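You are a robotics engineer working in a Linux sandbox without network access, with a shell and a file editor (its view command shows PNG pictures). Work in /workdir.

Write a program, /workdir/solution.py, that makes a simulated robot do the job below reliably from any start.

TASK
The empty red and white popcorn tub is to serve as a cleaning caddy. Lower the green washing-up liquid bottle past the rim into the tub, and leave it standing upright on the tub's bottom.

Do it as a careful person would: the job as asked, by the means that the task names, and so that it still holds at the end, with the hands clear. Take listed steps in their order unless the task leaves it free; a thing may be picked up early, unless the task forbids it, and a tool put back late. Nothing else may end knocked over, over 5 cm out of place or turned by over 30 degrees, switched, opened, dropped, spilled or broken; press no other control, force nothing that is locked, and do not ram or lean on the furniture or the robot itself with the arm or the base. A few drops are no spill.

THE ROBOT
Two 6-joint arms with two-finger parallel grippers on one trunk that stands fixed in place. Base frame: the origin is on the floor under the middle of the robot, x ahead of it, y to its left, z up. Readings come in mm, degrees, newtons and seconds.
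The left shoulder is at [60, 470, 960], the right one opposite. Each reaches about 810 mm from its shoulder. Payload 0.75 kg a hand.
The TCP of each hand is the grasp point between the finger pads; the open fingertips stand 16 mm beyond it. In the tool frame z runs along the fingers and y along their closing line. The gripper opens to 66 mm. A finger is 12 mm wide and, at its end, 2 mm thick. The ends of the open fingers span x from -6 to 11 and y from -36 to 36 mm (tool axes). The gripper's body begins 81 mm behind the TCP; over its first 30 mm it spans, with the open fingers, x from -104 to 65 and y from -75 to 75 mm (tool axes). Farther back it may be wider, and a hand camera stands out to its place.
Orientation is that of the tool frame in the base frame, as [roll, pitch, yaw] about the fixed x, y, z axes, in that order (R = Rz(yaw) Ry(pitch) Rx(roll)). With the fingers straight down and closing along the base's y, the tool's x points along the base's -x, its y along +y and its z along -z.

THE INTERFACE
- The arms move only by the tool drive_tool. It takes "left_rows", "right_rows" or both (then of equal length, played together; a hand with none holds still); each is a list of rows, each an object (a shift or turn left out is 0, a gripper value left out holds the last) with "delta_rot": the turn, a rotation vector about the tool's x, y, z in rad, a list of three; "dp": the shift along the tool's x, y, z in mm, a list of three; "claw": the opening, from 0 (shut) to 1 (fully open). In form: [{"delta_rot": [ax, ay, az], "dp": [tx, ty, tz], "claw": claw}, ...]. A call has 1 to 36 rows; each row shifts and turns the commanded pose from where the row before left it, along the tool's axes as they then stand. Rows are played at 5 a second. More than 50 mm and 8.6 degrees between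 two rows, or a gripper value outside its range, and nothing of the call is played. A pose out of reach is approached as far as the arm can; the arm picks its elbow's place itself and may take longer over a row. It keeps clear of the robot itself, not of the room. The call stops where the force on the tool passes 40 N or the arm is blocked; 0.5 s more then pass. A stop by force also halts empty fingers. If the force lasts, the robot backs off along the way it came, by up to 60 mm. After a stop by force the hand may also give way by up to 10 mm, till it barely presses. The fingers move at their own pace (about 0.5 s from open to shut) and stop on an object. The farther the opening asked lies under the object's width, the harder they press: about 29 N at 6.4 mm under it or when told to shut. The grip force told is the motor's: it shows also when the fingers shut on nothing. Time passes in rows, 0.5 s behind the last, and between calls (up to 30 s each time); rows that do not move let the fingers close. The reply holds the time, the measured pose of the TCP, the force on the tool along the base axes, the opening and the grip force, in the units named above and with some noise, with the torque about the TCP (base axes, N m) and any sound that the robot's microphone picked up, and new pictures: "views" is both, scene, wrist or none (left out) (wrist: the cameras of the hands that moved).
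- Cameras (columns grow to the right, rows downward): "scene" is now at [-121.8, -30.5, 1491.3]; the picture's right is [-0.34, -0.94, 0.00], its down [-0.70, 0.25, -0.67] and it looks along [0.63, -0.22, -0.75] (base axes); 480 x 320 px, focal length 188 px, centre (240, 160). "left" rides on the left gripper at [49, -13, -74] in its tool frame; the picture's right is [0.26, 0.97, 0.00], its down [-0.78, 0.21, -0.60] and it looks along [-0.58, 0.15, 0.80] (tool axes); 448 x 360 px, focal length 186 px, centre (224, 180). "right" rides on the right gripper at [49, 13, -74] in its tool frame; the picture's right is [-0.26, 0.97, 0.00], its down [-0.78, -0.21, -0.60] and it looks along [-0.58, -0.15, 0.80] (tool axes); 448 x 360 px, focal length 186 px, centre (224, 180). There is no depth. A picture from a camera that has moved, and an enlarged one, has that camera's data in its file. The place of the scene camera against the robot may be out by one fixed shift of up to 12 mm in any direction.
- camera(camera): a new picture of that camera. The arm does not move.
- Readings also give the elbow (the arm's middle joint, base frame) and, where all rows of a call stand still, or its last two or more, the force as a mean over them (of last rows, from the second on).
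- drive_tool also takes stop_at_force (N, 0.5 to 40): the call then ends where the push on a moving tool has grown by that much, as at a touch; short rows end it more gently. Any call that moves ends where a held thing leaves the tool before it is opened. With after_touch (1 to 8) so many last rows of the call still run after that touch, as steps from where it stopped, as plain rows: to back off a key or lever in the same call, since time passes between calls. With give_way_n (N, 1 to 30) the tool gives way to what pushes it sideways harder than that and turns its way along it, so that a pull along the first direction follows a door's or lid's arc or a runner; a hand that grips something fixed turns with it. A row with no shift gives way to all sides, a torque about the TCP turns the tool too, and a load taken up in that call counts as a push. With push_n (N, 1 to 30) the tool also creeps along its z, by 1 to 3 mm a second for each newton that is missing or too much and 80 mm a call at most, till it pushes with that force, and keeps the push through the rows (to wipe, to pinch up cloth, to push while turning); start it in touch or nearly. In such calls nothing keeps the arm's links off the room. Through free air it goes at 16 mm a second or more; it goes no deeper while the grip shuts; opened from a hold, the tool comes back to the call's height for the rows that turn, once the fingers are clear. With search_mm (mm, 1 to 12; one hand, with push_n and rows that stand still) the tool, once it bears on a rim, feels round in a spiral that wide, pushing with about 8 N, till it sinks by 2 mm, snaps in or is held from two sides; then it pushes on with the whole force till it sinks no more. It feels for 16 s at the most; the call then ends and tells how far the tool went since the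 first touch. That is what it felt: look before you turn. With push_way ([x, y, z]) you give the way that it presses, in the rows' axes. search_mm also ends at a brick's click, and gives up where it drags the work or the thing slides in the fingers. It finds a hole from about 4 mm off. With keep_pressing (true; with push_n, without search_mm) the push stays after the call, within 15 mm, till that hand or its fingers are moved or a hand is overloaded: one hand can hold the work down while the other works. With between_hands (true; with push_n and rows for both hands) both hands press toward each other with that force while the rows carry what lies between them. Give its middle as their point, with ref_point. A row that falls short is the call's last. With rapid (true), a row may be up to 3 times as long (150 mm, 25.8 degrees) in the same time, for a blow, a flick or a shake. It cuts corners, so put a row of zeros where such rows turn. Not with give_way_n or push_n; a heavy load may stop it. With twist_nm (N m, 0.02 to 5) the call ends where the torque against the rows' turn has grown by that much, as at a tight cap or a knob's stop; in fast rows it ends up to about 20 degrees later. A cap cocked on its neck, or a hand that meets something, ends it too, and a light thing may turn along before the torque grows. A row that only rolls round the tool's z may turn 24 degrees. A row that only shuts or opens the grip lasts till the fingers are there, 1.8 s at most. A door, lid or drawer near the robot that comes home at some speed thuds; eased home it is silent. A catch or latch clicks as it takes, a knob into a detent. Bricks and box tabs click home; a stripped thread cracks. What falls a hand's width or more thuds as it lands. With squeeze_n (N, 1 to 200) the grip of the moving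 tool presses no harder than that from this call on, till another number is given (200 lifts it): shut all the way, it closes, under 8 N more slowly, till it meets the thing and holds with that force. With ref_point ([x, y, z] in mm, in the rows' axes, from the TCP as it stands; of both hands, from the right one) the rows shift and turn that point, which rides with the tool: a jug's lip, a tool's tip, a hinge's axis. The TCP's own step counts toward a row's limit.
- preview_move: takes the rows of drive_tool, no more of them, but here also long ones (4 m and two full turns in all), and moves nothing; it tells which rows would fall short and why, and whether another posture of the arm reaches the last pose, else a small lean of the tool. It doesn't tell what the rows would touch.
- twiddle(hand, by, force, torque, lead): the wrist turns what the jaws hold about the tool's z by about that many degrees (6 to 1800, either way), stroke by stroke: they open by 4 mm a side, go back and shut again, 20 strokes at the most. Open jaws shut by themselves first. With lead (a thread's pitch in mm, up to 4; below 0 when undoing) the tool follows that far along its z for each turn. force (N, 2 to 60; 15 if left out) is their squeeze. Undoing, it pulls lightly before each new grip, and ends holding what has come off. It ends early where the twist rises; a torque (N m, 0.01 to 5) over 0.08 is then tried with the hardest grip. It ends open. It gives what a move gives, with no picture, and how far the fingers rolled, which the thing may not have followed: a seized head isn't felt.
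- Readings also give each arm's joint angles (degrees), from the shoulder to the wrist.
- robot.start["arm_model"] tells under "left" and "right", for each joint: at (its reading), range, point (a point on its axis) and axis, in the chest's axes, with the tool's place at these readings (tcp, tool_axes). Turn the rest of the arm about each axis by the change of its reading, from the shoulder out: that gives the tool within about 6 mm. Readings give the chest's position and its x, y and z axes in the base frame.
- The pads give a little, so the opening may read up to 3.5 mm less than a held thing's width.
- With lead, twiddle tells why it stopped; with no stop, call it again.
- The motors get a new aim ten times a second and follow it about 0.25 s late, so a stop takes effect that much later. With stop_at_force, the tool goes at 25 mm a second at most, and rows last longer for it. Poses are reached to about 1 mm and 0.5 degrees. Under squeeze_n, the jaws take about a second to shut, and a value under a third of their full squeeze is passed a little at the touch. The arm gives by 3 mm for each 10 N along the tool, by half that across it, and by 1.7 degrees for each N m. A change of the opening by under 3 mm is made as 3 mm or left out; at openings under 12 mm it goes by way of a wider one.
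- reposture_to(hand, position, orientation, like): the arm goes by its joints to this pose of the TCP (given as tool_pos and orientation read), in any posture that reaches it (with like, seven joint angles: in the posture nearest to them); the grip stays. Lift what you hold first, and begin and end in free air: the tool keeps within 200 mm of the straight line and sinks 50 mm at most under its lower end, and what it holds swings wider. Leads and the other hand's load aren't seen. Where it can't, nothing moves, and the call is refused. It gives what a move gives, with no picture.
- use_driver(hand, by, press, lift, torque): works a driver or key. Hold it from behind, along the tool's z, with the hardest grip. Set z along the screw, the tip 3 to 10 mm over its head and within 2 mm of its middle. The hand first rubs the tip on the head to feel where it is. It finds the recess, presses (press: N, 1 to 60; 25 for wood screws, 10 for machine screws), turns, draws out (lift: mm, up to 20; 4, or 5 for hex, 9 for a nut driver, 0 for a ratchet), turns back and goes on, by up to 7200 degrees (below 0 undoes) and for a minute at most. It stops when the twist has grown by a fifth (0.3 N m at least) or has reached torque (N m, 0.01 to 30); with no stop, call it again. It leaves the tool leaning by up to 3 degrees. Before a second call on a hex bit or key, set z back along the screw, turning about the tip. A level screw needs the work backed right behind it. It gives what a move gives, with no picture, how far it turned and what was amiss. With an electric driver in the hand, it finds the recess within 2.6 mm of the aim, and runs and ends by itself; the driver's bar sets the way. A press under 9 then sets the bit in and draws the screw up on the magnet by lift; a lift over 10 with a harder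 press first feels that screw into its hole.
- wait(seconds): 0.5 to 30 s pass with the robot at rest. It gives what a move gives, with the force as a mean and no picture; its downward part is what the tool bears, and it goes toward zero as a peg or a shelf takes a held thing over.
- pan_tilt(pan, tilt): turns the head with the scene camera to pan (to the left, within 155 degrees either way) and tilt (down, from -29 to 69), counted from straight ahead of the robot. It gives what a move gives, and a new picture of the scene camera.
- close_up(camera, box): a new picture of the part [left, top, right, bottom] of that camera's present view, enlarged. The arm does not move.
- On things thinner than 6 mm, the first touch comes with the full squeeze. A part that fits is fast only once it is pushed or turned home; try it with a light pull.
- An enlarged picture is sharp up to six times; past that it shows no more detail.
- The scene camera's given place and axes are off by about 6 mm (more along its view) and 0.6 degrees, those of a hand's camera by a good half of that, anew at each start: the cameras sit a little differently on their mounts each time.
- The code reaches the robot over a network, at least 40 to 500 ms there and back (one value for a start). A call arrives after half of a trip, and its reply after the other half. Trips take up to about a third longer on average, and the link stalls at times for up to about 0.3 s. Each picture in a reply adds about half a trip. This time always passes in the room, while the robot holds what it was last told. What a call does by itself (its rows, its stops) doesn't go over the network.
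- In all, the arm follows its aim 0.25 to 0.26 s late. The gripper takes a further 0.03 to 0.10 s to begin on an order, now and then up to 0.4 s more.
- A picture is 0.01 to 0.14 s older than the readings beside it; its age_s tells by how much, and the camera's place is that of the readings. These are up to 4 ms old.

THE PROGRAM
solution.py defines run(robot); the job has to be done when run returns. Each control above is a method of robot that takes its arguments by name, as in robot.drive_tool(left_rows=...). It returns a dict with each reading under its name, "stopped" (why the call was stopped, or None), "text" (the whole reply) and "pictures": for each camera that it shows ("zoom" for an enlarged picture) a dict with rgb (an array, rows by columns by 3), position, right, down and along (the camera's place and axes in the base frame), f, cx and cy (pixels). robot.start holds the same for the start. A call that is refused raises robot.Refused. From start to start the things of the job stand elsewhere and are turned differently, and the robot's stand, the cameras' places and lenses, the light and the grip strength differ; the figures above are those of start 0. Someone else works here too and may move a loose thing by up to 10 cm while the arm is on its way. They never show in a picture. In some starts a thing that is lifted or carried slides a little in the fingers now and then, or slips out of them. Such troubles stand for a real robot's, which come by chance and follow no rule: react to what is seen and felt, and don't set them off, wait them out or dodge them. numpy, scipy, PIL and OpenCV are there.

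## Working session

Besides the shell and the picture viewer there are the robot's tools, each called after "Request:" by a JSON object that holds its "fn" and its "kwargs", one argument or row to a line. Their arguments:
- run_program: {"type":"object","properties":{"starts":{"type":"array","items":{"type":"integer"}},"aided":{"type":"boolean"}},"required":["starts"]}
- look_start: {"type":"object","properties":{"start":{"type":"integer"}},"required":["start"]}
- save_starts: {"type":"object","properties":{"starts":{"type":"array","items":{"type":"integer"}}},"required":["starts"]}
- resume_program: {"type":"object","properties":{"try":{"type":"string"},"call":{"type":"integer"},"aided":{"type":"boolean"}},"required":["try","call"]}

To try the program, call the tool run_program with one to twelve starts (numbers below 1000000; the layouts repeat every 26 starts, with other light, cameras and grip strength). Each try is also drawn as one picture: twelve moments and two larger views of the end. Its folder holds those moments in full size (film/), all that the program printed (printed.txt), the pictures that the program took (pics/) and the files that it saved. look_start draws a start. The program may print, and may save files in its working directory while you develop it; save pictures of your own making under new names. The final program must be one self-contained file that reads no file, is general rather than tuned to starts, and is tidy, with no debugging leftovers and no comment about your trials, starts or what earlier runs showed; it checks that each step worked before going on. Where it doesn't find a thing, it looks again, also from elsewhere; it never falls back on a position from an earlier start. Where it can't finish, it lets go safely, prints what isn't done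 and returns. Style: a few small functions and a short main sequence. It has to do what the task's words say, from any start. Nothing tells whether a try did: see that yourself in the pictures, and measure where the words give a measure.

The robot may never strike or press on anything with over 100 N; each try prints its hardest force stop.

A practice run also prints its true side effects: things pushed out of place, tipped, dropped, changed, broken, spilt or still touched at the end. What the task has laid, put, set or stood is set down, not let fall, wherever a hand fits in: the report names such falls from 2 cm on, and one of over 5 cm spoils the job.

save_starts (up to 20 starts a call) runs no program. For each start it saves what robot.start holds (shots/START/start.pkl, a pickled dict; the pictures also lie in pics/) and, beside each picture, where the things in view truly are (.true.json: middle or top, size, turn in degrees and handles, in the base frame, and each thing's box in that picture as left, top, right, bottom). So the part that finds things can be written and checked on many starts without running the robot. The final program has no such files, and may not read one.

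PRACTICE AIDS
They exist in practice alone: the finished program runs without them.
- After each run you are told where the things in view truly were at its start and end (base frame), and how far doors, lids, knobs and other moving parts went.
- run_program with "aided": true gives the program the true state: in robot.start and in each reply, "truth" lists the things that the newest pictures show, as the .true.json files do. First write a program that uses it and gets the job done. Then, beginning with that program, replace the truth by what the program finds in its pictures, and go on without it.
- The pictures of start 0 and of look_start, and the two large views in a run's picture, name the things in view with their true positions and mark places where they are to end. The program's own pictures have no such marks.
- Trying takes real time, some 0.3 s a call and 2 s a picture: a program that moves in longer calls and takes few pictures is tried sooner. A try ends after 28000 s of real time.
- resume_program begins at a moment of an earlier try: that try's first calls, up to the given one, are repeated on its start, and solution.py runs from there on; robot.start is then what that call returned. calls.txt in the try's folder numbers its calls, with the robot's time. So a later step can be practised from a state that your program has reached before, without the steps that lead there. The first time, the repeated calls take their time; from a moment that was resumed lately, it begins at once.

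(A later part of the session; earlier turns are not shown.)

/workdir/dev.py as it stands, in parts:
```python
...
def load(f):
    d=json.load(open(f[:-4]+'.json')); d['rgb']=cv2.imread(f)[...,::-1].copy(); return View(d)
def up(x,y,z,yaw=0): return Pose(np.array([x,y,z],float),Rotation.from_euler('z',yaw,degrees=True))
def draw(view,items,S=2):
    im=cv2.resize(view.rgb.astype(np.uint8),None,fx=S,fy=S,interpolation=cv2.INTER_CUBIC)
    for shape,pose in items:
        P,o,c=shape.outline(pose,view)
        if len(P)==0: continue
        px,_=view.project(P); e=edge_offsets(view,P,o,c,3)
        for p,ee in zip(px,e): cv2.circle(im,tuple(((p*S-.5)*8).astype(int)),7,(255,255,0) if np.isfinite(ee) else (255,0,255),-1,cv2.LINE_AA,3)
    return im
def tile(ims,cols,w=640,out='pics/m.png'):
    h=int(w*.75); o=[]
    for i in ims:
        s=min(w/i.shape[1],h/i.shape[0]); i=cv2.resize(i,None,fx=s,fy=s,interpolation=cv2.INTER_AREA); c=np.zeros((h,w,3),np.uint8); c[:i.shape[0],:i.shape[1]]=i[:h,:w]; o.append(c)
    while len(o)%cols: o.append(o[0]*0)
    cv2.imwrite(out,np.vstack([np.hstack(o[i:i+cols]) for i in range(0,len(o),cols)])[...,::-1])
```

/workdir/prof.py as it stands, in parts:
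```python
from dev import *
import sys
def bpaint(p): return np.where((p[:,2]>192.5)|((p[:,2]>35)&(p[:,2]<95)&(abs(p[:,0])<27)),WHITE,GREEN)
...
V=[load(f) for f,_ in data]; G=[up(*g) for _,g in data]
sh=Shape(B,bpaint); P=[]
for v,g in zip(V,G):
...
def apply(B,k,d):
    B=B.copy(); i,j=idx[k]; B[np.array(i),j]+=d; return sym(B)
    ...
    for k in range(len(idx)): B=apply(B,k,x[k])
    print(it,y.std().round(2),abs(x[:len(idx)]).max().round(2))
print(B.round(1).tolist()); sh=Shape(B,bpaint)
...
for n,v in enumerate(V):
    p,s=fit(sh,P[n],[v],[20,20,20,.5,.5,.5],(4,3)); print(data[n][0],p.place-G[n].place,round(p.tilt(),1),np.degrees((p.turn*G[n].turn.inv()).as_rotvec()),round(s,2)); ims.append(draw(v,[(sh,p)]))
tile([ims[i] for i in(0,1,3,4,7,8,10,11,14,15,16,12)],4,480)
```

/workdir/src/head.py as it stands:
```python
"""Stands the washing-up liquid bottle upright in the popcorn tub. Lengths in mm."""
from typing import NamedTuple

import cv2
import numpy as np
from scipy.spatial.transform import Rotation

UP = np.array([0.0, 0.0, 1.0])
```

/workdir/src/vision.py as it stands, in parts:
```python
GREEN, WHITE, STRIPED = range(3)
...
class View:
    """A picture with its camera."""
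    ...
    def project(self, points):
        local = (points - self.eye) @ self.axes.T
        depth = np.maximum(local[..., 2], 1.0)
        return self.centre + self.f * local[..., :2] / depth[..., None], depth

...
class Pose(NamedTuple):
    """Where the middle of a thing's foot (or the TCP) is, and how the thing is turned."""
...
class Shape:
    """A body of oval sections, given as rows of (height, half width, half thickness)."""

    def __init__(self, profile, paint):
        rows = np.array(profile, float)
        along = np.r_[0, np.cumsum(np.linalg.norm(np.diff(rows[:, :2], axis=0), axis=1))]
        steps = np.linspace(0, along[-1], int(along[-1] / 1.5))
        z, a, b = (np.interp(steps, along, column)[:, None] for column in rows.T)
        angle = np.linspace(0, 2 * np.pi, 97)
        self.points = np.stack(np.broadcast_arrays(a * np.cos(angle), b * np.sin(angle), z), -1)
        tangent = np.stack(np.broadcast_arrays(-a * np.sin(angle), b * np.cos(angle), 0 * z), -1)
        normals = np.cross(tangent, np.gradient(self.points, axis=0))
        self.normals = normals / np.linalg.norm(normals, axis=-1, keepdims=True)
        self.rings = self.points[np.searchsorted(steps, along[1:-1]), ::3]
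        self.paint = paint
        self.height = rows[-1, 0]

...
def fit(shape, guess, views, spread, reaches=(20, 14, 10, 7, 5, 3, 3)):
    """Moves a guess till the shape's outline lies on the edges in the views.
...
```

View /workdir/pics/m.png

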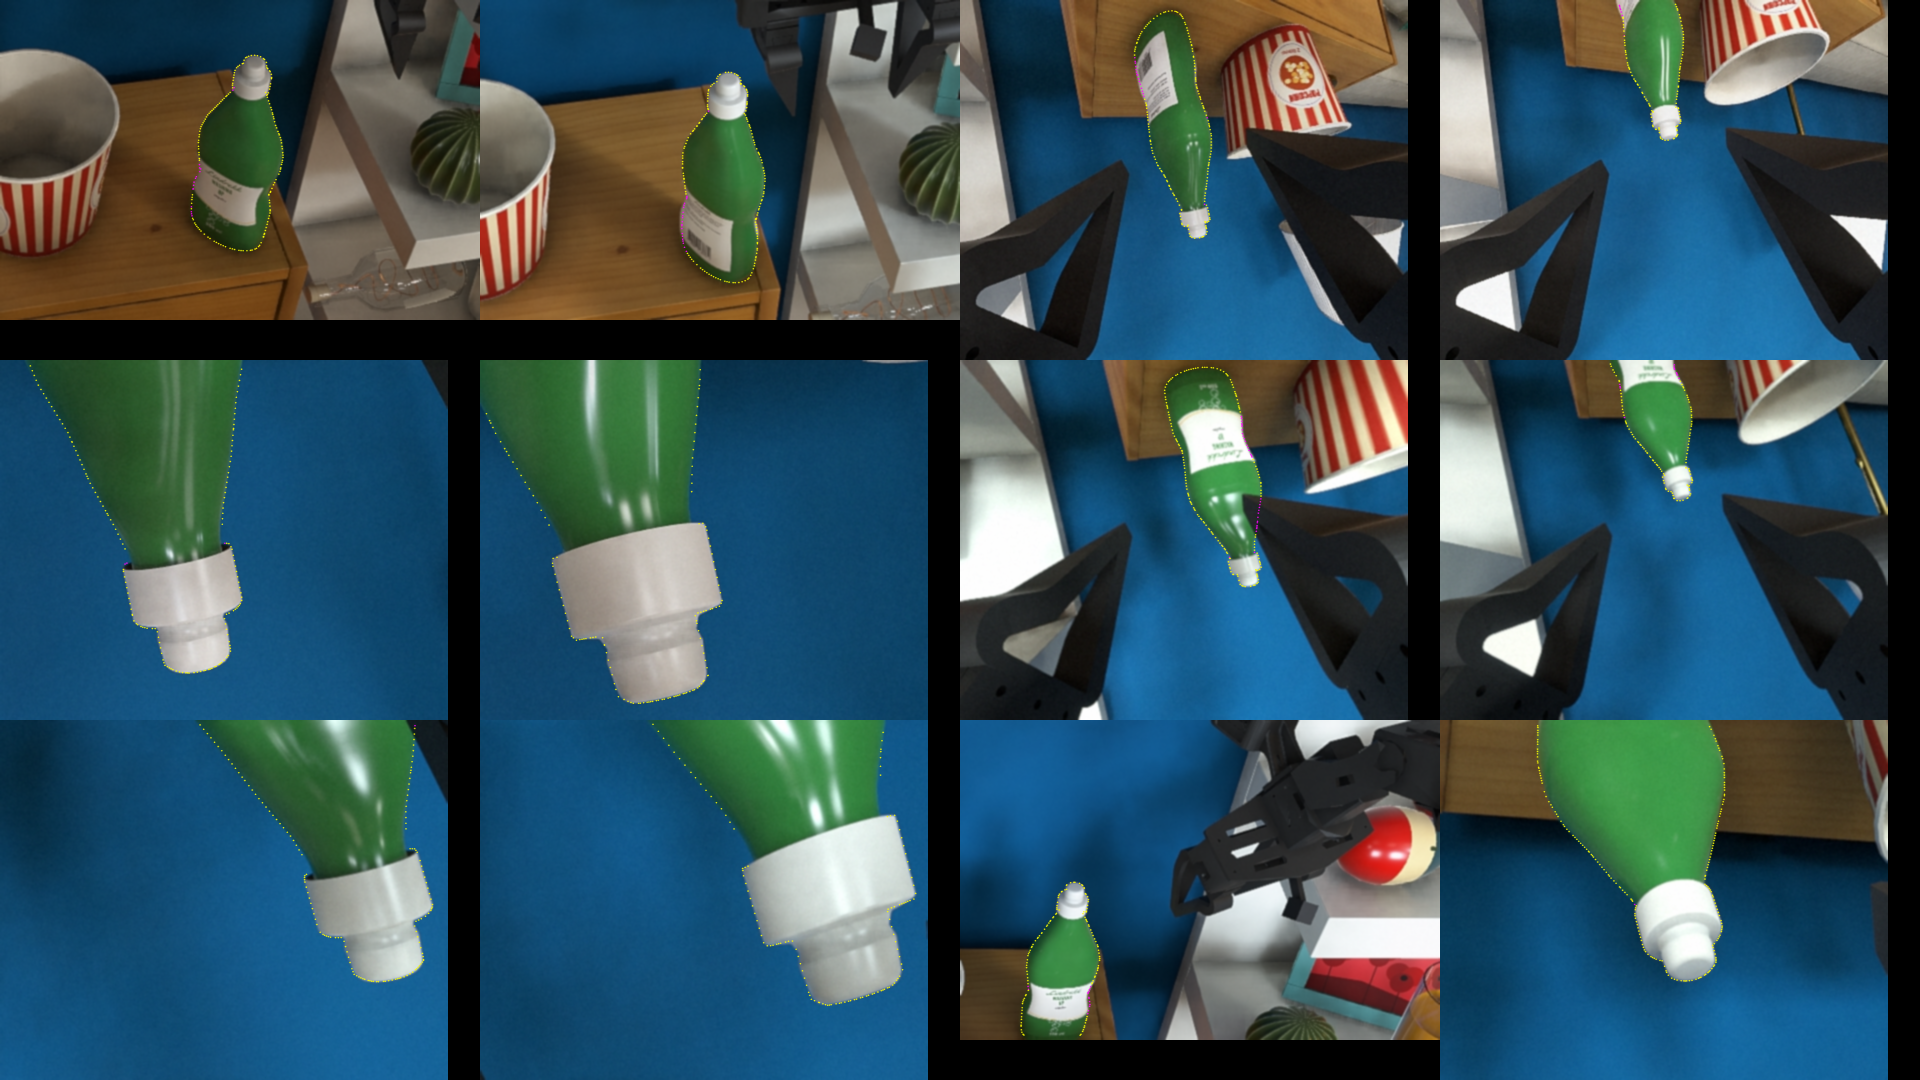

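```bash
cd /workdir; python3 - <<'E'
s=open('src/vision.py').read()
s=s.replace('''    """A body of oval sections, given as rows of (height, half width, half thickness)."""

    def __init__(self, profile, paint):''','''    """A body of oval sections, given as rows of (height, half width, half thickness)."""

    def __init__(self, profile, paint, squareness=0.0):''')
s=s.replace('''        self.points = np.stack(np.broadcast_arrays(a * np.cos(angle), b * np.sin(angle), z), -1)
        tangent = np.stack(np.broadcast_arrays(-a * np.sin(angle), b * np.cos(angle), 0 * z), -1)
''','''        bulge = 1 + squareness * (a / b - 1) * np.sin(2 * angle) ** 2
        self.points = np.stack(np.broadcast_arrays(a * bulge * np.cos(angle), b * bulge * np.sin(angle), z), -1)
        ring = self.points[:, :-1]
        tangent = (np.roll(ring, -1, 1) - np.roll(ring, 1, 1))[:, np.r_[:96, 0]]
''')
open('src/vision.py','w').write(s)
s=open('prof.py').read()
s=s.replace("Shape(B,bpaint)","Shape(B,bpaint,SQ)").replace("import sys","import sys; SQ=float(sys.argv[1])").replace("print(it,","it==9 and print(it,")
s=s.replace("print(data[n][0],p.place","n in(0,1,3,10,16,17) and print(data[n][0],p.place")
open('prof.py','w').write(s)
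E
for q in 0.1 0.2 0.3; do python3 prof.py $q; done
cat > prof2.py <<'E'
from dev import *
def tpaint(p): return np.where(p[:,2]>130,WHITE,STRIPED)
data=[('runs/004_start0/pics/003_zoom.png',(505,-72,697)),('runs/004_start5/pics/003_zoom.png',(535,47,697)),('runs/008_start3/pics/022_zoom.png',(528,50,697)),('runs/005_start2/pics/005_right.png',(550,34,697)),('runs/005_start3/pics/005_right.png',(528,50,697)),('runs/004_start0/pics/000_left.png',(505,-72,697))]
V=[load(f) for f,_ in data]
for r0 in(54,56,58,60):
  for r1 in (77,79,81):
    T=Shape([(0,1,1),(0,r0,r0),(131,r1-3,r1-3),(131,r1,r1),(135,r1,r1),(135,1,1)],tpaint)
    F=[fit(T,up(*g),[v],[30,30,30,.5,.5,.01]) for v,(_,g) in zip(V,data)]
    print(r0,r1,np.mean([f[1] for f in F]).round(2),*[f[0].place-g for f,(_,g) in zip(F,data)])
E
python3 prof2.py
```

```text
9 0.3 0.19
[[0.0, 1.0, 1.0], [0.0, 32.6, 18.1], [4.0, 37.2, 23.4], [12.0, 37.6, 25.4], [30.0, 38.3, 26.6], [50.0, 38.4, 22.5], [70.0, 33.4, 24.2], [90.0, 36.8, 25.9], [110.0, 39.4, 25.7], [125.0, 39.2, 25.7], [140.0, 35.1, 23.1], [155.0, 28.1, 18.5], [170.0, 21.7, 18.2], [183.0, 15.3, 15.2], [194.4, 12.9, 12.9], [194.4, 15.4, 15.4], [210.2, 15.4, 15.4], [210.2, 9.5, 9.5], [223.0, 9.5, 9.5], [225.0, 7.0, 7.0], [225.0, 1.0, 1.0]]
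runs/004_start0/pics/002_zoom.png [ 5.4  5.9 11.6] 0.6 [ 0.4 -0.5  2. ] 0.82
runs/004_start5/pics/002_zoom.png [-24.9   6.2  16.1] 0.3 [ 0.  -0.3  0.8] 0.8
runs/005_start2/pics/009_right.png [  6.4 -11.5  10.6] 1.9 [ 1.2 -1.5 -3.1] 0.79
runs/005_start3/pics/009_right.png [-13.4  31.6   7.6] 3.9 [-0.7 -3.8  6.8] 0.75
runs/007_start3/pics/009_zoom.png [-15.2  -0.9   7. ] 0.3 [-0.3 -0.1 -0.4] 0.75
runs/007_start3/pics/014_zoom.png [-17.5  -0.3   8.7] 0.2 [-0.2 -0.   1.3] 0.79
9 0.3 0.18
[[0.0, 1.0, 1.0], [0.0, 33.1, 17.5], [4.0, 37.4, 24.0], [12.0, 36.9, 24.2], [30.0, 38.1, 25.6], [50.0, 37.2, 22.3], [70.0, 32.5, 24.4], [90.0, 36.9, 25.5], [110.0, 38.9, 24.6], [125.0, 38.6, 25.0], [140.0, 34.6, 21.1], [155.0, 27.7, 17.4], [170.0, 21.6, 17.8], [183.0, 15.5, 15.4], [194.4, 11.1, 11.1], [194.4, 15.5, 15.5], [210.1, 15.5, 15.5], [210.1, 9.6, 9.6], [223.0, 9.6, 9.6], [225.0, 7.0, 7.0], [225.0, 1.0, 1.0]]
runs/004_start0/pics/002_zoom.png [11.4  3.3  4.7] 0.5 [ 0.4 -0.2  0.2] 0.84
runs/004_start5/pics/002_zoom.png [-14.5   3.6   2.7] 0.7 [ 0.3  0.6 -0.5] 0.8
runs/005_start2/pics/009_right.png [  6.9 -11.3  11.5] 1.2 [ 0.8 -0.8 -0.3] 0.8
runs/005_start3/pics/009_right.png [-12.4  32.3   7.8] 3.9 [-0.7 -3.8  3.6] 0.72
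runs/007_start3/pics/009_zoom.png [-9.6 -2.   2.4] 0.3 [-0.2 -0.2  1.4] 0.8
runs/007_start3/pics/014_zoom.png [-11.8  -1.4   3.4] 0.2 [-0.1  0.1  1.7] 0.81
9 0.34 0.19
[[0.0, 1.0, 1.0], [0.0, 32.1, 18.0], [4.0, 37.1, 23.6], [12.0, 36.1, 23.8], [30.0, 37.5, 24.4], [50.0, 36.0, 22.0], [70.0, 32.2, 23.5], [90.0, 36.8, 24.5], [110.0, 38.2, 24.6], [125.0, 37.9, 24.8], [140.0, 33.7, 19.4], [155.0, 27.0, 17.0], [170.0, 21.5, 17.4], [183.0, 15.4, 15.4], [193.5, 12.2, 12.2], [193.5, 15.7, 15.7], [209.7, 15.7, 15.7], [209.7, 9.8, 9.8], [223.0, 9.8, 9.8], [225.0, 7.0, 7.0], [225.0, 1.0, 1.0]]
runs/004_start0/pics/002_zoom.png [17.9  0.8 -4.8] 1.1 [ 0.8  0.7 -1.4] 0.76
runs/004_start5/pics/002_zoom.png [-6.4  1.5 -9.1] 1.9 [ 0.6  1.8 -2.1] 0.75
runs/005_start2/pics/009_right.png [  7.1 -11.7  12.2] 0.5 [ 0.4 -0.3  2.9] 0.75
runs/005_start3/pics/009_right.png [-12.8  32.3   8.2] 3.4 [-0.9 -3.3 -1.4] 0.64
runs/007_start3/pics/009_zoom.png [-2.  -3.5 -3.9] 0.4 [-0.2 -0.3  2.1] 0.77
runs/007_start3/pics/014_zoom.png [-3.  -3.2 -7.3] 1.2 [0.2 1.2 1.3] 0.75
54 77 0.5 [-38.9   8.5  60.4] [-62.    0.   56.9] [-64.6  -4.5  58.2] [-15.5  -8.   37.4] [ -4.  -22.7  10. ] [-9.6 29.8 15.8]
54 79 0.51 [-31.5   8.3  51.3] [-56.1   0.7  49. ] [-51.4  -4.1  44.2] [-13.7  -5.1  33.8] [ -2.7 -20.9   7.2] [-9.6 27.5 14.7]
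54 81 0.49 [-26.3   7.9  43.8] [-51.9   1.3  42.7] [-42.9  -3.2  33.8] [-11.5  -1.7  29.1] [ -1.3 -17.4   2.9] [-7.  26.5 10.5]
56 77 0.52 [-31.7   7.2  53.7] [-55.8   1.   51.5] [-68.2  -5.4  61.1] [-14.1  -4.2  35.2] [ -2.3 -19.8   8.4] [-6.3 28.3 13.5]
56 79 0.52 [-26.8   7.1  47. ] [-50.7   1.2  44.5] [-49.   -3.2  42.2] [-12.5  -2.8  33. ] [ -0.8 -17.8   5.3] [-8.1 27.6 13.5]
56 81 0.53 [-19.3   7.4  37.6] [-45.3   2.1  36.7] [-36.   -2.9  27.7] [-10.1   0.3  28.6] [  0.8 -14.3   0.9] [-5.3 25.3  9.6]
58 77 0.54 [-24.2   7.   46.9] [-51.2   0.7  47.5] [-64.   -4.8  57.3] [-12.5   0.1  32.4] [ -1.1 -18.1   7.9] [-3.5 27.1 11.4]
58 79 0.53 [-21.3   7.   42.5] [-44.7   1.6  39.5] [-52.8  -4.2  45.2] [-11.7   0.8  31.3] [  0.9 -15.3   4. ] [-4.2 26.1 11. ]
58 81 0.53 [-13.5   6.   32.2] [-38.4   2.5  30.6] [-34.5  -2.2  26.4] [-8.9  2.7 28.2] [  2.8 -12.4   0.2] [-2.7 25.2  7.8]
60 77 0.54 [-17.1   6.9  40.6] [-44.2   0.8  41.4] [-57.4  -3.9  51.7] [-10.    4.   30.5] [  0.9 -15.8   6.6] [ 2.3 26.   6.9]
60 79 0.58 [-14.5   6.9  36.6] [-38.3   1.5  33.6] [-48.6  -3.6  41.5] [-8.1  7.4 26.6] [  2.1 -14.1   3.5] [-3.5 24.5 10.7]
60 81 0.56 [-8.3  6.2 27.9] [-33.    2.1  26.2] [-37.7  -3.2  28.9] [-7.7  6.2 26.9] [  4.3 -10.8  -0.6] [ 0.3 24.1  5.8]
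```

```bash
cd /workdir; python3 - <<'E'
s=open('prof2.py').read()
i=s.index("for r0 in")
s=s[:i]+'''def mk(r0,r1,h,lip=3): return Shape([(0,1,1),(0,r0,r0),(h-4,r1-lip,r1-lip),(h-4,r1,r1),(h,r1,r1),(h,1,1)],tpaint)
res=[]
for r0 in(57,60,63,66):
  for h in (120,125,130,135,140):
    T=mk(r0,79,h)
    F=[fit(T,up(*g),[v],[30,30,30,.5,.5,.01]) for v,(_,g) in zip(V,data)]
    res.append((np.mean([f[1] for f in F]).round(2),r0,h,F))
res.sort(key=lambda r:-r[0])
for s,r0,h,F in res[:5]: print(r0,h,s,*[f[0].place-g for f,(_,g) in zip(F,data)])
s,r0,h,F=res[0]
tile([draw(v,[(mk(r0,79,h),f[0])]) for v,f in zip(V,F)],3,640)
'''
open('prof2.py','w').write(s)
E
python3 prof2.py
```

```text
60 130 0.6 [-22.1   7.2  47.8] [-47.5   0.6  46.9] [-49.7  -4.   47.4] [-12.2  -2.5  37.9] [  0.8 -16.9   9.9] [-4.7 25.4 16.4]
60 125 0.59 [-29.2   7.3  58.6] [-56.5   0.5  59.3] [-50.8  -4.1  53.4] [-13.3  -4.7  43.5] [ -0.3 -18.6  15.6] [-6.7 26.2 22.5]
60 135 0.58 [-14.5   6.9  36.6] [-38.3   1.5  33.6] [-48.6  -3.6  41.5] [-8.1  7.4 26.6] [  2.1 -14.1   3.5] [-3.5 24.5 10.7]
63 120 0.58 [-19.1   6.5  54.9] [-48.2   1.9  57.3] [-44.4  -3.   52.9] [-1.  18.6 15.9] [  0.5 -17.2  20.1] [-4.1 25.5 25.6]
63 125 0.58 [-18.7   6.2  49.3] [-46.3   2.   50.6] [-42.1  -2.8  45.9] [-8.9  1.1 41.2] [  1.3 -15.5  14.2] [-2.1 24.6 19.4]
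```

View /workdir/pics/m.png

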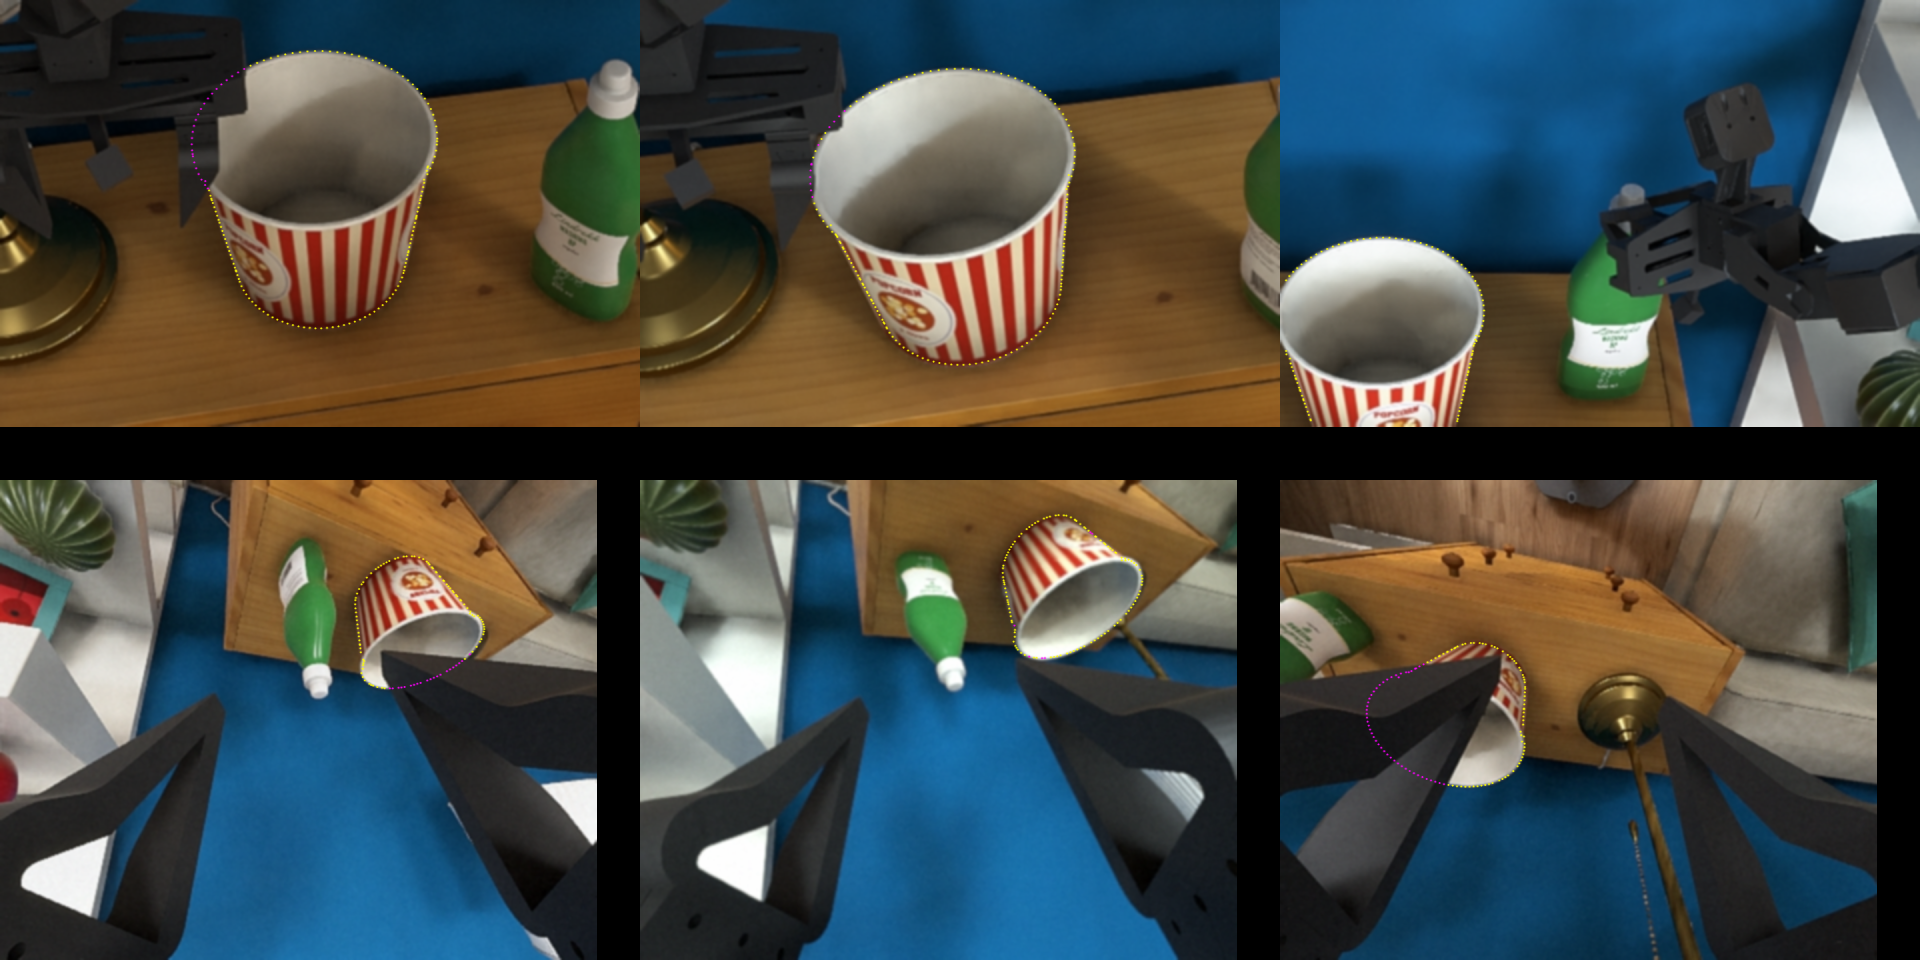

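```bash
cd /workdir; cat > src/rig.py <<'E'
SHOULDER = {"left": np.array([60.0, 470.0, 960.0]), "right": np.array([60.0, -470.0, 960.0])}


def about_z(angle):
    return Rotation.from_rotvec(angle * UP)


def polar(hand, point):
    """Bearing, distance and height of a point, counted from that arm's shoulder."""
    x, y, z = point - SHOULDER[hand]
    return np.array([np.arctan2(y, x), np.hypot(x, y), z])


def cartesian(hand, bearing, distance, height):
    return SHOULDER[hand] + [distance * np.cos(bearing), distance * np.sin(bearing), height]


def reaching(hand, point, pitch, roll=0.0, back=0.0):
    """The tool pose that points away from the shoulder, pitch degrees downward, back mm short of a point."""
    bearing, distance, height = polar(hand, point)
    turn = about_z(bearing) * Rotation.from_euler("YZ", [90 + pitch, roll], degrees=True)
    return Pose(cartesian(hand, bearing, distance - back, height), turn)


class Rig:
    """The robot with its latest readings."""

    def __init__(self, robot):
        self.robot = robot
        self.readings = robot.start
        self.lenses = dict(robot.start["pictures"])

    def tool(self, hand="right"):
        turn = Rotation.from_euler("xyz", self.readings[hand + "_orientation"], degrees=True)
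        return Pose(np.array(self.readings[hand + "_tool_pos"], float), turn)

    def drive(self, hand, rows, **options):
        self.readings = self.robot.drive_tool(**{hand + "_rows": rows}, **options)
        return self.readings["stopped"]

    def sweep(self, hand, goal, step, **options):
        """One call that swings the tool round the shoulder to a pose; returns why it stopped, if it did."""
        start = self.tool(hand)
        first, last = polar(hand, start.place), polar(hand, goal.place)
        lean = about_z(-first[0]) * start.turn
        change = (lean.inv() * about_z(-last[0]) * goal.turn).as_rotvec()
        length = max(np.linalg.norm(goal.place - start.place), 300 * np.linalg.norm(change))
        rows, before = [], start
        for share in np.linspace(0, 1, int(min(36, length // step + 1)) + 1)[1:]:
            where = first + share * (last - first)
            pose = Pose(cartesian(hand, *where), about_z(where[0]) * lean * Rotation.from_rotvec(share * change))
            rows.append({"dp": before.turn.inv().apply(pose.place - before.place).tolist(),
                         "delta_rot": (before.turn.inv() * pose.turn).as_rotvec().tolist()})
            before = pose
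        return self.drive(hand, rows, **options)

    def move(self, hand, goal, within=8.0, step=20.0):
        """Goes to a pose, making up for what the arm falls short; returns the distance left."""
        for _ in range(3):
            stopped = self.sweep(hand, goal, step)
            left = np.linalg.norm(self.tool(hand).place - goal.place)
            if stopped or left < within:
                break
        return left

    def picture(self, camera):
        self.lenses[camera] = self.robot.camera(camera=camera)["pictures"][camera]
        return View(self.lenses[camera])

    def turn_head(self, pan, tilt):
        self.readings = self.robot.pan_tilt(pan=pan, tilt=tilt)
        self.lenses["scene"] = self.readings["pictures"]["scene"]

    def close_up(self, camera, point, radius):
        """An enlarged view of a ball round a point, from a camera that has not moved since its last picture."""
        whole = View(self.lenses[camera])
        middle, depth = whole.project(point)
        half = whole.size / 2 * np.clip(2 * radius * whole.f / depth / whole.size[1], 1 / 6, 1)
        middle = np.clip(middle, half, whole.size - half)
        box = np.r_[middle - half, middle + half].round().astype(int).tolist()
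        return View(self.robot.close_up(camera=camera, box=box)["pictures"]["zoom"])
E
cat > src/collect.py <<'E'
import pickle
def run(robot):
    rig=Rig(robot); log=[]
    T={t['name']:t for t in robot.start['truth'] if 'centre' in t}
    b=np.array(T['washing-up liquid']['centre']); t=np.array(T['popcorn tub']['centre'])
    for h,ways in (('left',[(250,None,1000)]),('right',[(280,None,1020),(280,-340,1020)])):
        for x,y,z in ways:
            p=rig.tool(h); rig.move(h,Pose(np.array([x,p.place[1] if y is None else y,z],float),p.turn),20,30)
    rig.move('left',reaching('left',cartesian('left',polar('left',t)[0],300,0),62),20,30)
    rig.turn_head(-8,45)
    v={}
    v['wide']=rig.close_up('scene',np.array([520,-90,780.]),300)
    v['tub']=rig.close_up('scene',t,120); v['bottle']=rig.close_up('scene',b,130)
    v['left']=rig.picture('left'); v['ltub']=rig.close_up('left',t+[0,0,60],190)
    rig.move('right',reaching('right',b+[0,0,93+70],45,back=140),10,25); v['r1']=rig.picture('right')
    print(rig.readings['right_joint angles'],rig.readings['left_joint angles'])
    rig.move('right',reaching('right',b+[0,0,93+15],20,back=70),5,25); v['r2']=rig.picture('right')
    print(rig.readings['right_joint angles'],rig.readings['right_tool_pos'])
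    pickle.dump(({k:x.__dict__ for k,x in v.items()},T,[x for x in rig.readings['truth'] if x['name'] in('washing-up liquid','popcorn tub')]),open('log.pkl','wb'))
E
cat src/head.py src/vision.py src/rig.py src/collect.py > solution.py
```

```text
(no output)
```

Request:
{"fn": "run_program", "kwargs": {
  "starts": [26,27,30,32,33,34,36],
  "aided": true
}}

```text
start 26: the program ran to its end; ended at 14 s after 14 calls; force stops 0; side effects: none; picture: runs/009_start26/film.png
truly, at the start (base frame, mm): washing-up liquid middle [446.0, -256.0, 809.0], turned -140.0 degrees; popcorn tub top [505.0, -72.0, 703.0], turned -175.0 degrees; lamp pull chain middle [518.0, 135.0, 954.0], slid to -0.0 (shut 0.0, open 20.0); maraca middle [484.0, -564.0, 999.0], turned -81.0 degrees; table lamp shade middle [522.0, 169.0, 1117.0], turned to -0.0 degrees (shut 0.0, open 360.0); table lamp middle [522.0, 153.0, 935.0], turned -90.0 degrees; popcorn tub middle [505.0, -72.0, 765.0], turned -175.0 degrees; maraca middle [562.0, -667.0, 999.0], turned -88.0 degrees; colouring book middle [532.0, -557.0, 1288.0], turned -90.0 degrees; ceramic cactus ornament middle [485.0, -521.0, 710.0], turned -90.0 degrees; colouring book cover middle [532.0, -557.0, 1293.0], turned to -0.0 degrees (shut 0.0, open 175.0)
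truly, at the end (base frame, mm): washing-up liquid middle [446.0, -256.0, 809.0], turned -140.0 degrees; maraca middle [484.0, -564.0, 999.0], turned -81.0 degrees; lamp pull chain middle [518.0, 135.0, 954.0], slid to -0.0 (shut 0.0, open 20.0); popcorn tub middle [505.0, -72.0, 765.0], turned -175.0 degrees; ceramic cactus ornament middle [485.0, -521.0, 710.0], turned -90.0 degrees; table lamp shade middle [522.0, 169.0, 1117.0], turned to -0.0 degrees (shut 0.0, open 360.0); table lamp middle [522.0, 153.0, 935.0], turned -90.0 degrees; maraca middle [562.0, -667.0, 999.0], turned -88.0 degrees; tall glass middle [462.0, -660.0, 750.0], turned -90.0 degrees; picture frame middle [597.0, -655.0, 740.0], turned -114.0 degrees
truly, parts that move: lamp pull chain slides from 0 (shut) to 20 (open) mm: -0 at the start, -0 to -0 on the way, -0 at the end; table lamp shade turns from 0 (shut) to 360 (open) degrees: -0 at the start, -0 to -0 on the way, -0 at the end; colouring book cover turns from 0 (shut) to 175 (open) degrees: -0 at the start, -0 to -0 on the way, -0 at the end
[28.7, -32.7, 0.0, 148.2, 0.6, 20.1, -1.0] [50.6, -25.5, 0.0, 138.3, 0.9, 38.2, -0.4]
[29.0, -0.1, 0.0, 155.7, 1.0, -46.1, -0.7] [386.0, -292.0, 920.2]

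start 27: the program ran to its end; ended at 14 s after 14 calls; force stops 0; side effects: none; picture: runs/009_start27/film.png
truly, at the start (base frame, mm): washing-up liquid middle [506.0, -257.0, 809.0], turned -83.0 degrees; maraca middle [534.0, -564.0, 999.0], turned -81.0 degrees; lamp pull chain middle [568.0, 135.0, 954.0], slid to -0.0 (shut 0.0, open 20.0); table lamp shade middle [572.0, 169.0, 1117.0], turned to -0.0 degrees (shut 0.0, open 360.0); popcorn tub middle [519.0, -71.0, 765.0], turned 72.0 degrees; ceramic cactus ornament middle [535.0, -521.0, 710.0], turned -90.0 degrees; table lamp middle [572.0, 153.0, 935.0], turned -90.0 degrees; maraca middle [612.0, -667.0, 999.0], turned -88.0 degrees
truly, at the end (base frame, mm): washing-up liquid middle [506.0, -257.0, 809.0], turned -83.0 degrees; maraca middle [534.0, -564.0, 999.0], turned -81.0 degrees; popcorn tub middle [519.0, -71.0, 765.0], turned 72.0 degrees; ceramic cactus ornament middle [535.0, -521.0, 710.0], turned -90.0 degrees; lamp pull chain middle [568.0, 135.0, 954.0], slid to -0.0 (shut 0.0, open 20.0); table lamp shade middle [572.0, 169.0, 1117.0], turned to -0.0 degrees (shut 0.0, open 360.0); table lamp middle [572.0, 153.0, 935.0], turned -90.0 degrees; maraca middle [612.0, -667.0, 999.0], turned -88.0 degrees; drinking straw middle [521.0, -661.0, 763.0], turned -90.0 degrees; tall glass middle [512.0, -660.0, 750.0], turned -90.0 degrees; picture frame middle [647.0, -655.0, 740.0], turned -114.0 degrees; top chest drawer middle [522.0, -12.0, 563.0], slid to 0.0 (shut 0.0, open 190.0)
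truly, parts that move: lamp pull chain slides from 0 (shut) to 20 (open) mm: -0 at the start, -0 to -0 on the way, -0 at the end; table lamp shade turns from 0 (shut) to 360 (open) degrees: -0 at the start, -0 to -0 on the way, -0 at the end; colouring book cover turns from 0 (shut) to 175 (open) degrees: -0 at the start, -0 to -0 on the way, -0 at the end; top chest drawer slides from 0 (shut) to 190 (open) mm: 0 at the start, 0 to 0 on the way, 0 at the end
[25.8, -21.7, 0.0, 140.0, 0.0, 16.1, -0.2] [50.0, -25.2, 0.0, 137.9, 0.6, 38.0, 0.3]
[25.3, 6.9, 0.0, 145.4, 0.3, -41.4, 0.0] [441.2, -290.3, 913.6]

start 30: the program ran to its end; ended at 19 s after 15 calls; force stops 0; side effects: none; picture: runs/009_start30/film.png
truly, at the start (base frame, mm): washing-up liquid middle [511.0, -129.0, 809.0], turned 179.0 degrees; lamp pull chain middle [568.0, 235.0, 954.0], slid to -0.0 (shut 0.0, open 20.0); popcorn tub middle [523.0, 35.0, 765.0], turned -66.0 degrees; table lamp middle [572.0, 253.0, 935.0], turned -90.0 degrees; maraca middle [534.0, -464.0, 999.0], turned -81.0 degrees; table lamp shade middle [572.0, 269.0, 1117.0], turned to -0.0 degrees (shut 0.0, open 360.0); top chest drawer middle [522.0, 88.0, 563.0], slid to 0.0 (shut 0.0, open 190.0); maraca middle [612.0, -567.0, 999.0], turned -88.0 degrees; ceramic cactus ornament middle [535.0, -421.0, 710.0], turned -90.0 degrees; colouring book middle [582.0, -457.0, 1288.0], turned -90.0 degrees; colouring book cover middle [582.0, -457.0, 1293.0], turned to -0.0 degrees (shut 0.0, open 175.0)
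truly, at the end (base frame, mm): washing-up liquid middle [511.0, -129.0, 809.0], turned 179.0 degrees; popcorn tub middle [523.0, 35.0, 765.0], turned -66.0 degrees; maraca middle [534.0, -464.0, 999.0], turned -81.0 degrees; lamp pull chain middle [568.0, 235.0, 954.0], slid to -0.0 (shut 0.0, open 20.0); table lamp shade middle [572.0, 269.0, 1117.0], turned to -0.0 degrees (shut 0.0, open 360.0); ceramic cactus ornament middle [535.0, -421.0, 710.0], turned -90.0 degrees; table lamp middle [572.0, 253.0, 935.0], turned -90.0 degrees; maraca middle [612.0, -567.0, 999.0], turned -88.0 degrees; tall glass middle [512.0, -560.0, 750.0], turned -90.0 degrees; top chest drawer middle [522.0, 88.0, 563.0], slid to 0.0 (shut 0.0, open 190.0)
truly, parts that move: lamp pull chain slides from 0 (shut) to 20 (open) mm: -0 at the start, -0 to -0 on the way, -0 at the end; table lamp shade turns from 0 (shut) to 360 (open) degrees: -0 at the start, -0 to -0 on the way, -0 at the end; top chest drawer slides from 0 (shut) to 190 (open) mm: 0 at the start, 0 to 0 on the way, 0 at the end; colouring book cover turns from 0 (shut) to 175 (open) degrees: -0 at the start, -0 to -0 on the way, -0 at the end
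[37.0, -7.7, 0.0, 126.4, 0.2, 15.9, -0.6] [42.8, -24.9, 0.0, 137.7, 0.7, 38.7, -0.6]
[36.9, 15.9, 0.0, 129.7, 0.2, -35.9, -0.1] [457.5, -172.0, 917.0]

start 32: the program ran to its end; ended at 17 s after 16 calls; force stops 0; side effects: none; picture: runs/009_start32/film.png
truly, at the start (base frame, mm): washing-up liquid middle [551.0, -204.0, 809.0], turned 177.0 degrees; lamp pull chain middle [618.0, 185.0, 954.0], slid to -0.0 (shut 0.0, open 20.0); maraca middle [584.0, -514.0, 999.0], turned -81.0 degrees; popcorn tub middle [563.0, 2.0, 765.0], turned -88.0 degrees; table lamp shade middle [622.0, 219.0, 1117.0], turned to -0.0 degrees (shut 0.0, open 360.0); table lamp middle [622.0, 203.0, 935.0], turned -90.0 degrees
truly, at the end (base frame, mm): washing-up liquid middle [551.0, -204.0, 809.0], turned 177.0 degrees; maraca middle [584.0, -514.0, 999.0], turned -81.0 degrees; popcorn tub middle [563.0, 2.0, 765.0], turned -88.0 degrees; ceramic cactus ornament middle [585.0, -471.0, 710.0], turned -90.0 degrees; lamp pull chain middle [618.0, 185.0, 954.0], slid to -0.0 (shut 0.0, open 20.0); table lamp shade middle [622.0, 219.0, 1117.0], turned to -0.0 degrees (shut 0.0, open 360.0); maraca middle [662.0, -617.0, 999.0], turned -88.0 degrees; table lamp middle [622.0, 203.0, 935.0], turned -90.0 degrees; tall glass middle [562.0, -610.0, 750.0], turned -90.0 degrees; picture frame middle [697.0, -605.0, 740.0], turned -114.0 degrees
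truly, parts that move: lamp pull chain slides from 0 (shut) to 20 (open) mm: -0 at the start, -0 to -0 on the way, -0 at the end; table lamp shade turns from 0 (shut) to 360 (open) degrees: -0 at the start, -0 to -0 on the way, -0 at the end; colouring book cover turns from 0 (shut) to 175 (open) degrees: -0 at the start, -0 to -0 on the way, -0 at the end
[28.1, -7.7, 0.0, 128.3, 2.5, 14.5, -2.6] [42.6, -25.1, 0.0, 137.9, 1.3, 38.3, -0.9]
[28.4, 15.2, 0.0, 131.5, 0.1, -36.7, 0.0] [490.1, -237.9, 915.3]

start 33: the program ran to its end; ended at 15 s after 15 calls; force stops 0; side effects: none; picture: runs/009_start33/film.png
truly, at the start (base frame, mm): washing-up liquid middle [419.0, -141.0, 809.0], turned -2.0 degrees; popcorn tub top [467.0, 19.0, 703.0], turned 4.0 degrees; lamp pull chain middle [518.0, 185.0, 954.0], slid to -0.0 (shut 0.0, open 20.0); table lamp shade middle [522.0, 219.0, 1117.0], turned to -0.0 degrees (shut 0.0, open 360.0); table lamp middle [522.0, 203.0, 935.0], turned -90.0 degrees; popcorn tub middle [467.0, 19.0, 765.0], turned 4.0 degrees; maraca middle [484.0, -514.0, 999.0], turned -81.0 degrees
truly, at the end (base frame, mm): washing-up liquid middle [419.0, -141.0, 809.0], turned -2.0 degrees; lamp pull chain middle [518.0, 185.0, 954.0], slid to -0.0 (shut 0.0, open 20.0); popcorn tub middle [467.0, 19.0, 765.0], turned 4.0 degrees; maraca middle [484.0, -514.0, 999.0], turned -81.0 degrees; table lamp shade middle [522.0, 219.0, 1117.0], turned to -0.0 degrees (shut 0.0, open 360.0); table lamp middle [522.0, 203.0, 935.0], turned -90.0 degrees; ceramic cactus ornament middle [485.0, -471.0, 710.0], turned -90.0 degrees; maraca middle [562.0, -617.0, 999.0], turned -88.0 degrees; top chest drawer middle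 [472.0, 38.0, 563.0], slid to 0.0 (shut 0.0, open 190.0); tall glass middle [462.0, -610.0, 750.0], turned -90.0 degrees
truly, parts that move: lamp pull chain slides from 0 (shut) to 20 (open) mm: -0 at the start, -0 to -0 on the way, -0 at the end; table lamp shade turns from 0 (shut) to 360 (open) degrees: -0 at the start, -0 to -0 on the way, -0 at the end; colouring book cover turns from 0 (shut) to 175 (open) degrees: -0 at the start, -0 to -0 on the way, -0 at the end; top chest drawer slides from 0 (shut) to 190 (open) mm: 0 at the start, 0 to 0 on the way, 0 at the end
[42.4, -23.1, 0.0, 141.1, -0.4, 16.3, 0.1] [48.2, -24.9, 0.0, 137.9, 0.8, 38.5, -0.1]
[42.7, 6.8, 0.0, 146.4, -0.7, -43.3, 0.6] [366.0, -185.7, 915.1]

start 34: the program ran to its end; ended at 16 s after 16 calls; force stops 0; side effects: none; picture: runs/009_start34/film.png
truly, at the start (base frame, mm): washing-up liquid middle [564.0, -203.0, 809.0], turned -116.0 degrees; lamp pull chain middle [568.0, 185.0, 954.0], slid to -0.0 (shut 0.0, open 20.0); table lamp shade middle [572.0, 219.0, 1117.0], turned to -0.0 degrees (shut 0.0, open 360.0); maraca middle [534.0, -514.0, 999.0], turned -81.0 degrees; table lamp middle [572.0, 203.0, 935.0], turned -90.0 degrees; popcorn tub middle [513.0, -16.0, 765.0], turned -66.0 degrees; ceramic cactus ornament middle [535.0, -471.0, 710.0], turned -90.0 degrees; maraca middle [612.0, -617.0, 999.0], turned -88.0 degrees
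truly, at the end (base frame, mm): washing-up liquid middle [564.0, -203.0, 809.0], turned -116.0 degrees; maraca middle [534.0, -514.0, 999.0], turned -81.0 degrees; popcorn tub middle [513.0, -16.0, 765.0], turned -66.0 degrees; lamp pull chain middle [568.0, 185.0, 954.0], slid to -0.0 (shut 0.0, open 20.0); ceramic cactus ornament middle [535.0, -471.0, 710.0], turned -90.0 degrees; table lamp shade middle [572.0, 219.0, 1117.0], turned to -0.0 degrees (shut 0.0, open 360.0); table lamp middle [572.0, 203.0, 935.0], turned -90.0 degrees; maraca middle [612.0, -617.0, 999.0], turned -88.0 degrees; tall glass middle [512.0, -610.0, 750.0], turned -90.0 degrees; picture frame middle [647.0, -605.0, 740.0], turned -114.0 degrees; top chest drawer middle [522.0, 38.0, 563.0], slid to 0.0 (shut 0.0, open 190.0)
truly, parts that move: lamp pull chain slides from 0 (shut) to 20 (open) mm: -0 at the start, -0 to -0 on the way, -0 at the end; table lamp shade turns from 0 (shut) to 360 (open) degrees: -0 at the start, -0 to -0 on the way, -0 at the end; colouring book cover turns from 0 (shut) to 175 (open) degrees: -0 at the start, -0 to -0 on the way, -0 at the end; top chest drawer slides from 0 (shut) to 190 (open) mm: 0 at the start, 0 to 0 on the way, 0 at the end
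[27.7, -5.6, 0.0, 126.0, 0.9, 14.4, -1.0] [46.7, -24.9, 0.0, 138.3, 1.2, 37.8, -1.1]
[28.0, 16.7, 0.0, 129.0, 0.4, -35.5, -0.4] [501.8, -236.8, 913.4]

start 36: the program ran to its end; ended at 16 s after 15 calls; force stops 0; side effects: none; picture: runs/009_start36/film.png
truly, at the start (base frame, mm): washing-up liquid middle [552.0, -190.0, 809.0], turned -26.0 degrees; maraca middle [534.0, -514.0, 999.0], turned -81.0 degrees; lamp pull chain middle [568.0, 185.0, 954.0], slid to -0.0 (shut 0.0, open 20.0); table lamp shade middle [572.0, 219.0, 1117.0], turned to -0.0 degrees (shut 0.0, open 360.0); ceramic cactus ornament middle [535.0, -471.0, 710.0], turned -90.0 degrees; popcorn tub middle [520.0, 6.0, 765.0], turned 172.0 degrees; maraca middle [612.0, -617.0, 999.0], turned -88.0 degrees; table lamp middle [572.0, 203.0, 935.0], turned -90.0 degrees; tall glass middle [512.0, -610.0, 750.0], turned -90.0 degrees; picture frame middle [647.0, -605.0, 740.0], turned -114.0 degrees; potted cactus middle [682.0, -642.0, 1034.0], turned -90.0 degrees; colouring book middle [582.0, -507.0, 1288.0], turned -90.0 degrees; colouring book cover middle [582.0, -507.0, 1293.0], turned to -0.0 degrees (shut 0.0, open 175.0)
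truly, at the end (base frame, mm): washing-up liquid middle [552.0, -190.0, 809.0], turned -26.0 degrees; maraca middle [534.0, -514.0, 999.0], turned -81.0 degrees; popcorn tub middle [520.0, 6.0, 765.0], turned 172.0 degrees; lamp pull chain middle [568.0, 185.0, 954.0], slid to -0.0 (shut 0.0, open 20.0); ceramic cactus ornament middle [535.0, -471.0, 710.0], turned -90.0 degrees; table lamp shade middle [572.0, 219.0, 1117.0], turned to -0.0 degrees (shut 0.0, open 360.0); table lamp middle [572.0, 203.0, 935.0], turned -90.0 degrees; maraca middle [612.0, -617.0, 999.0], turned -88.0 degrees; tall glass middle [512.0, -610.0, 750.0], turned -90.0 degrees; top chest drawer middle [522.0, 38.0, 563.0], slid to 0.0 (shut 0.0, open 190.0)
truly, parts that move: lamp pull chain slides from 0 (shut) to 20 (open) mm: -0 at the start, -0 to -0 on the way, -0 at the end; table lamp shade turns from 0 (shut) to 360 (open) degrees: -0 at the start, -0 to -0 on the way, -0 at the end; colouring book cover turns from 0 (shut) to 175 (open) degrees: -0 at the start, -0 to -0 on the way, -0 at the end; top chest drawer slides from 0 (shut) to 190 (open) mm: 0 at the start, 0 to 0 on the way, 0 at the end
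[29.6, -7.4, 0.0, 126.6, 0.8, 15.0, -1.0] [45.4, -24.7, 0.0, 137.9, 0.8, 38.0, -0.5]
[29.6, 16.1, 0.0, 129.8, 0.2, -36.1, -0.3] [491.8, -225.1, 915.3]
```

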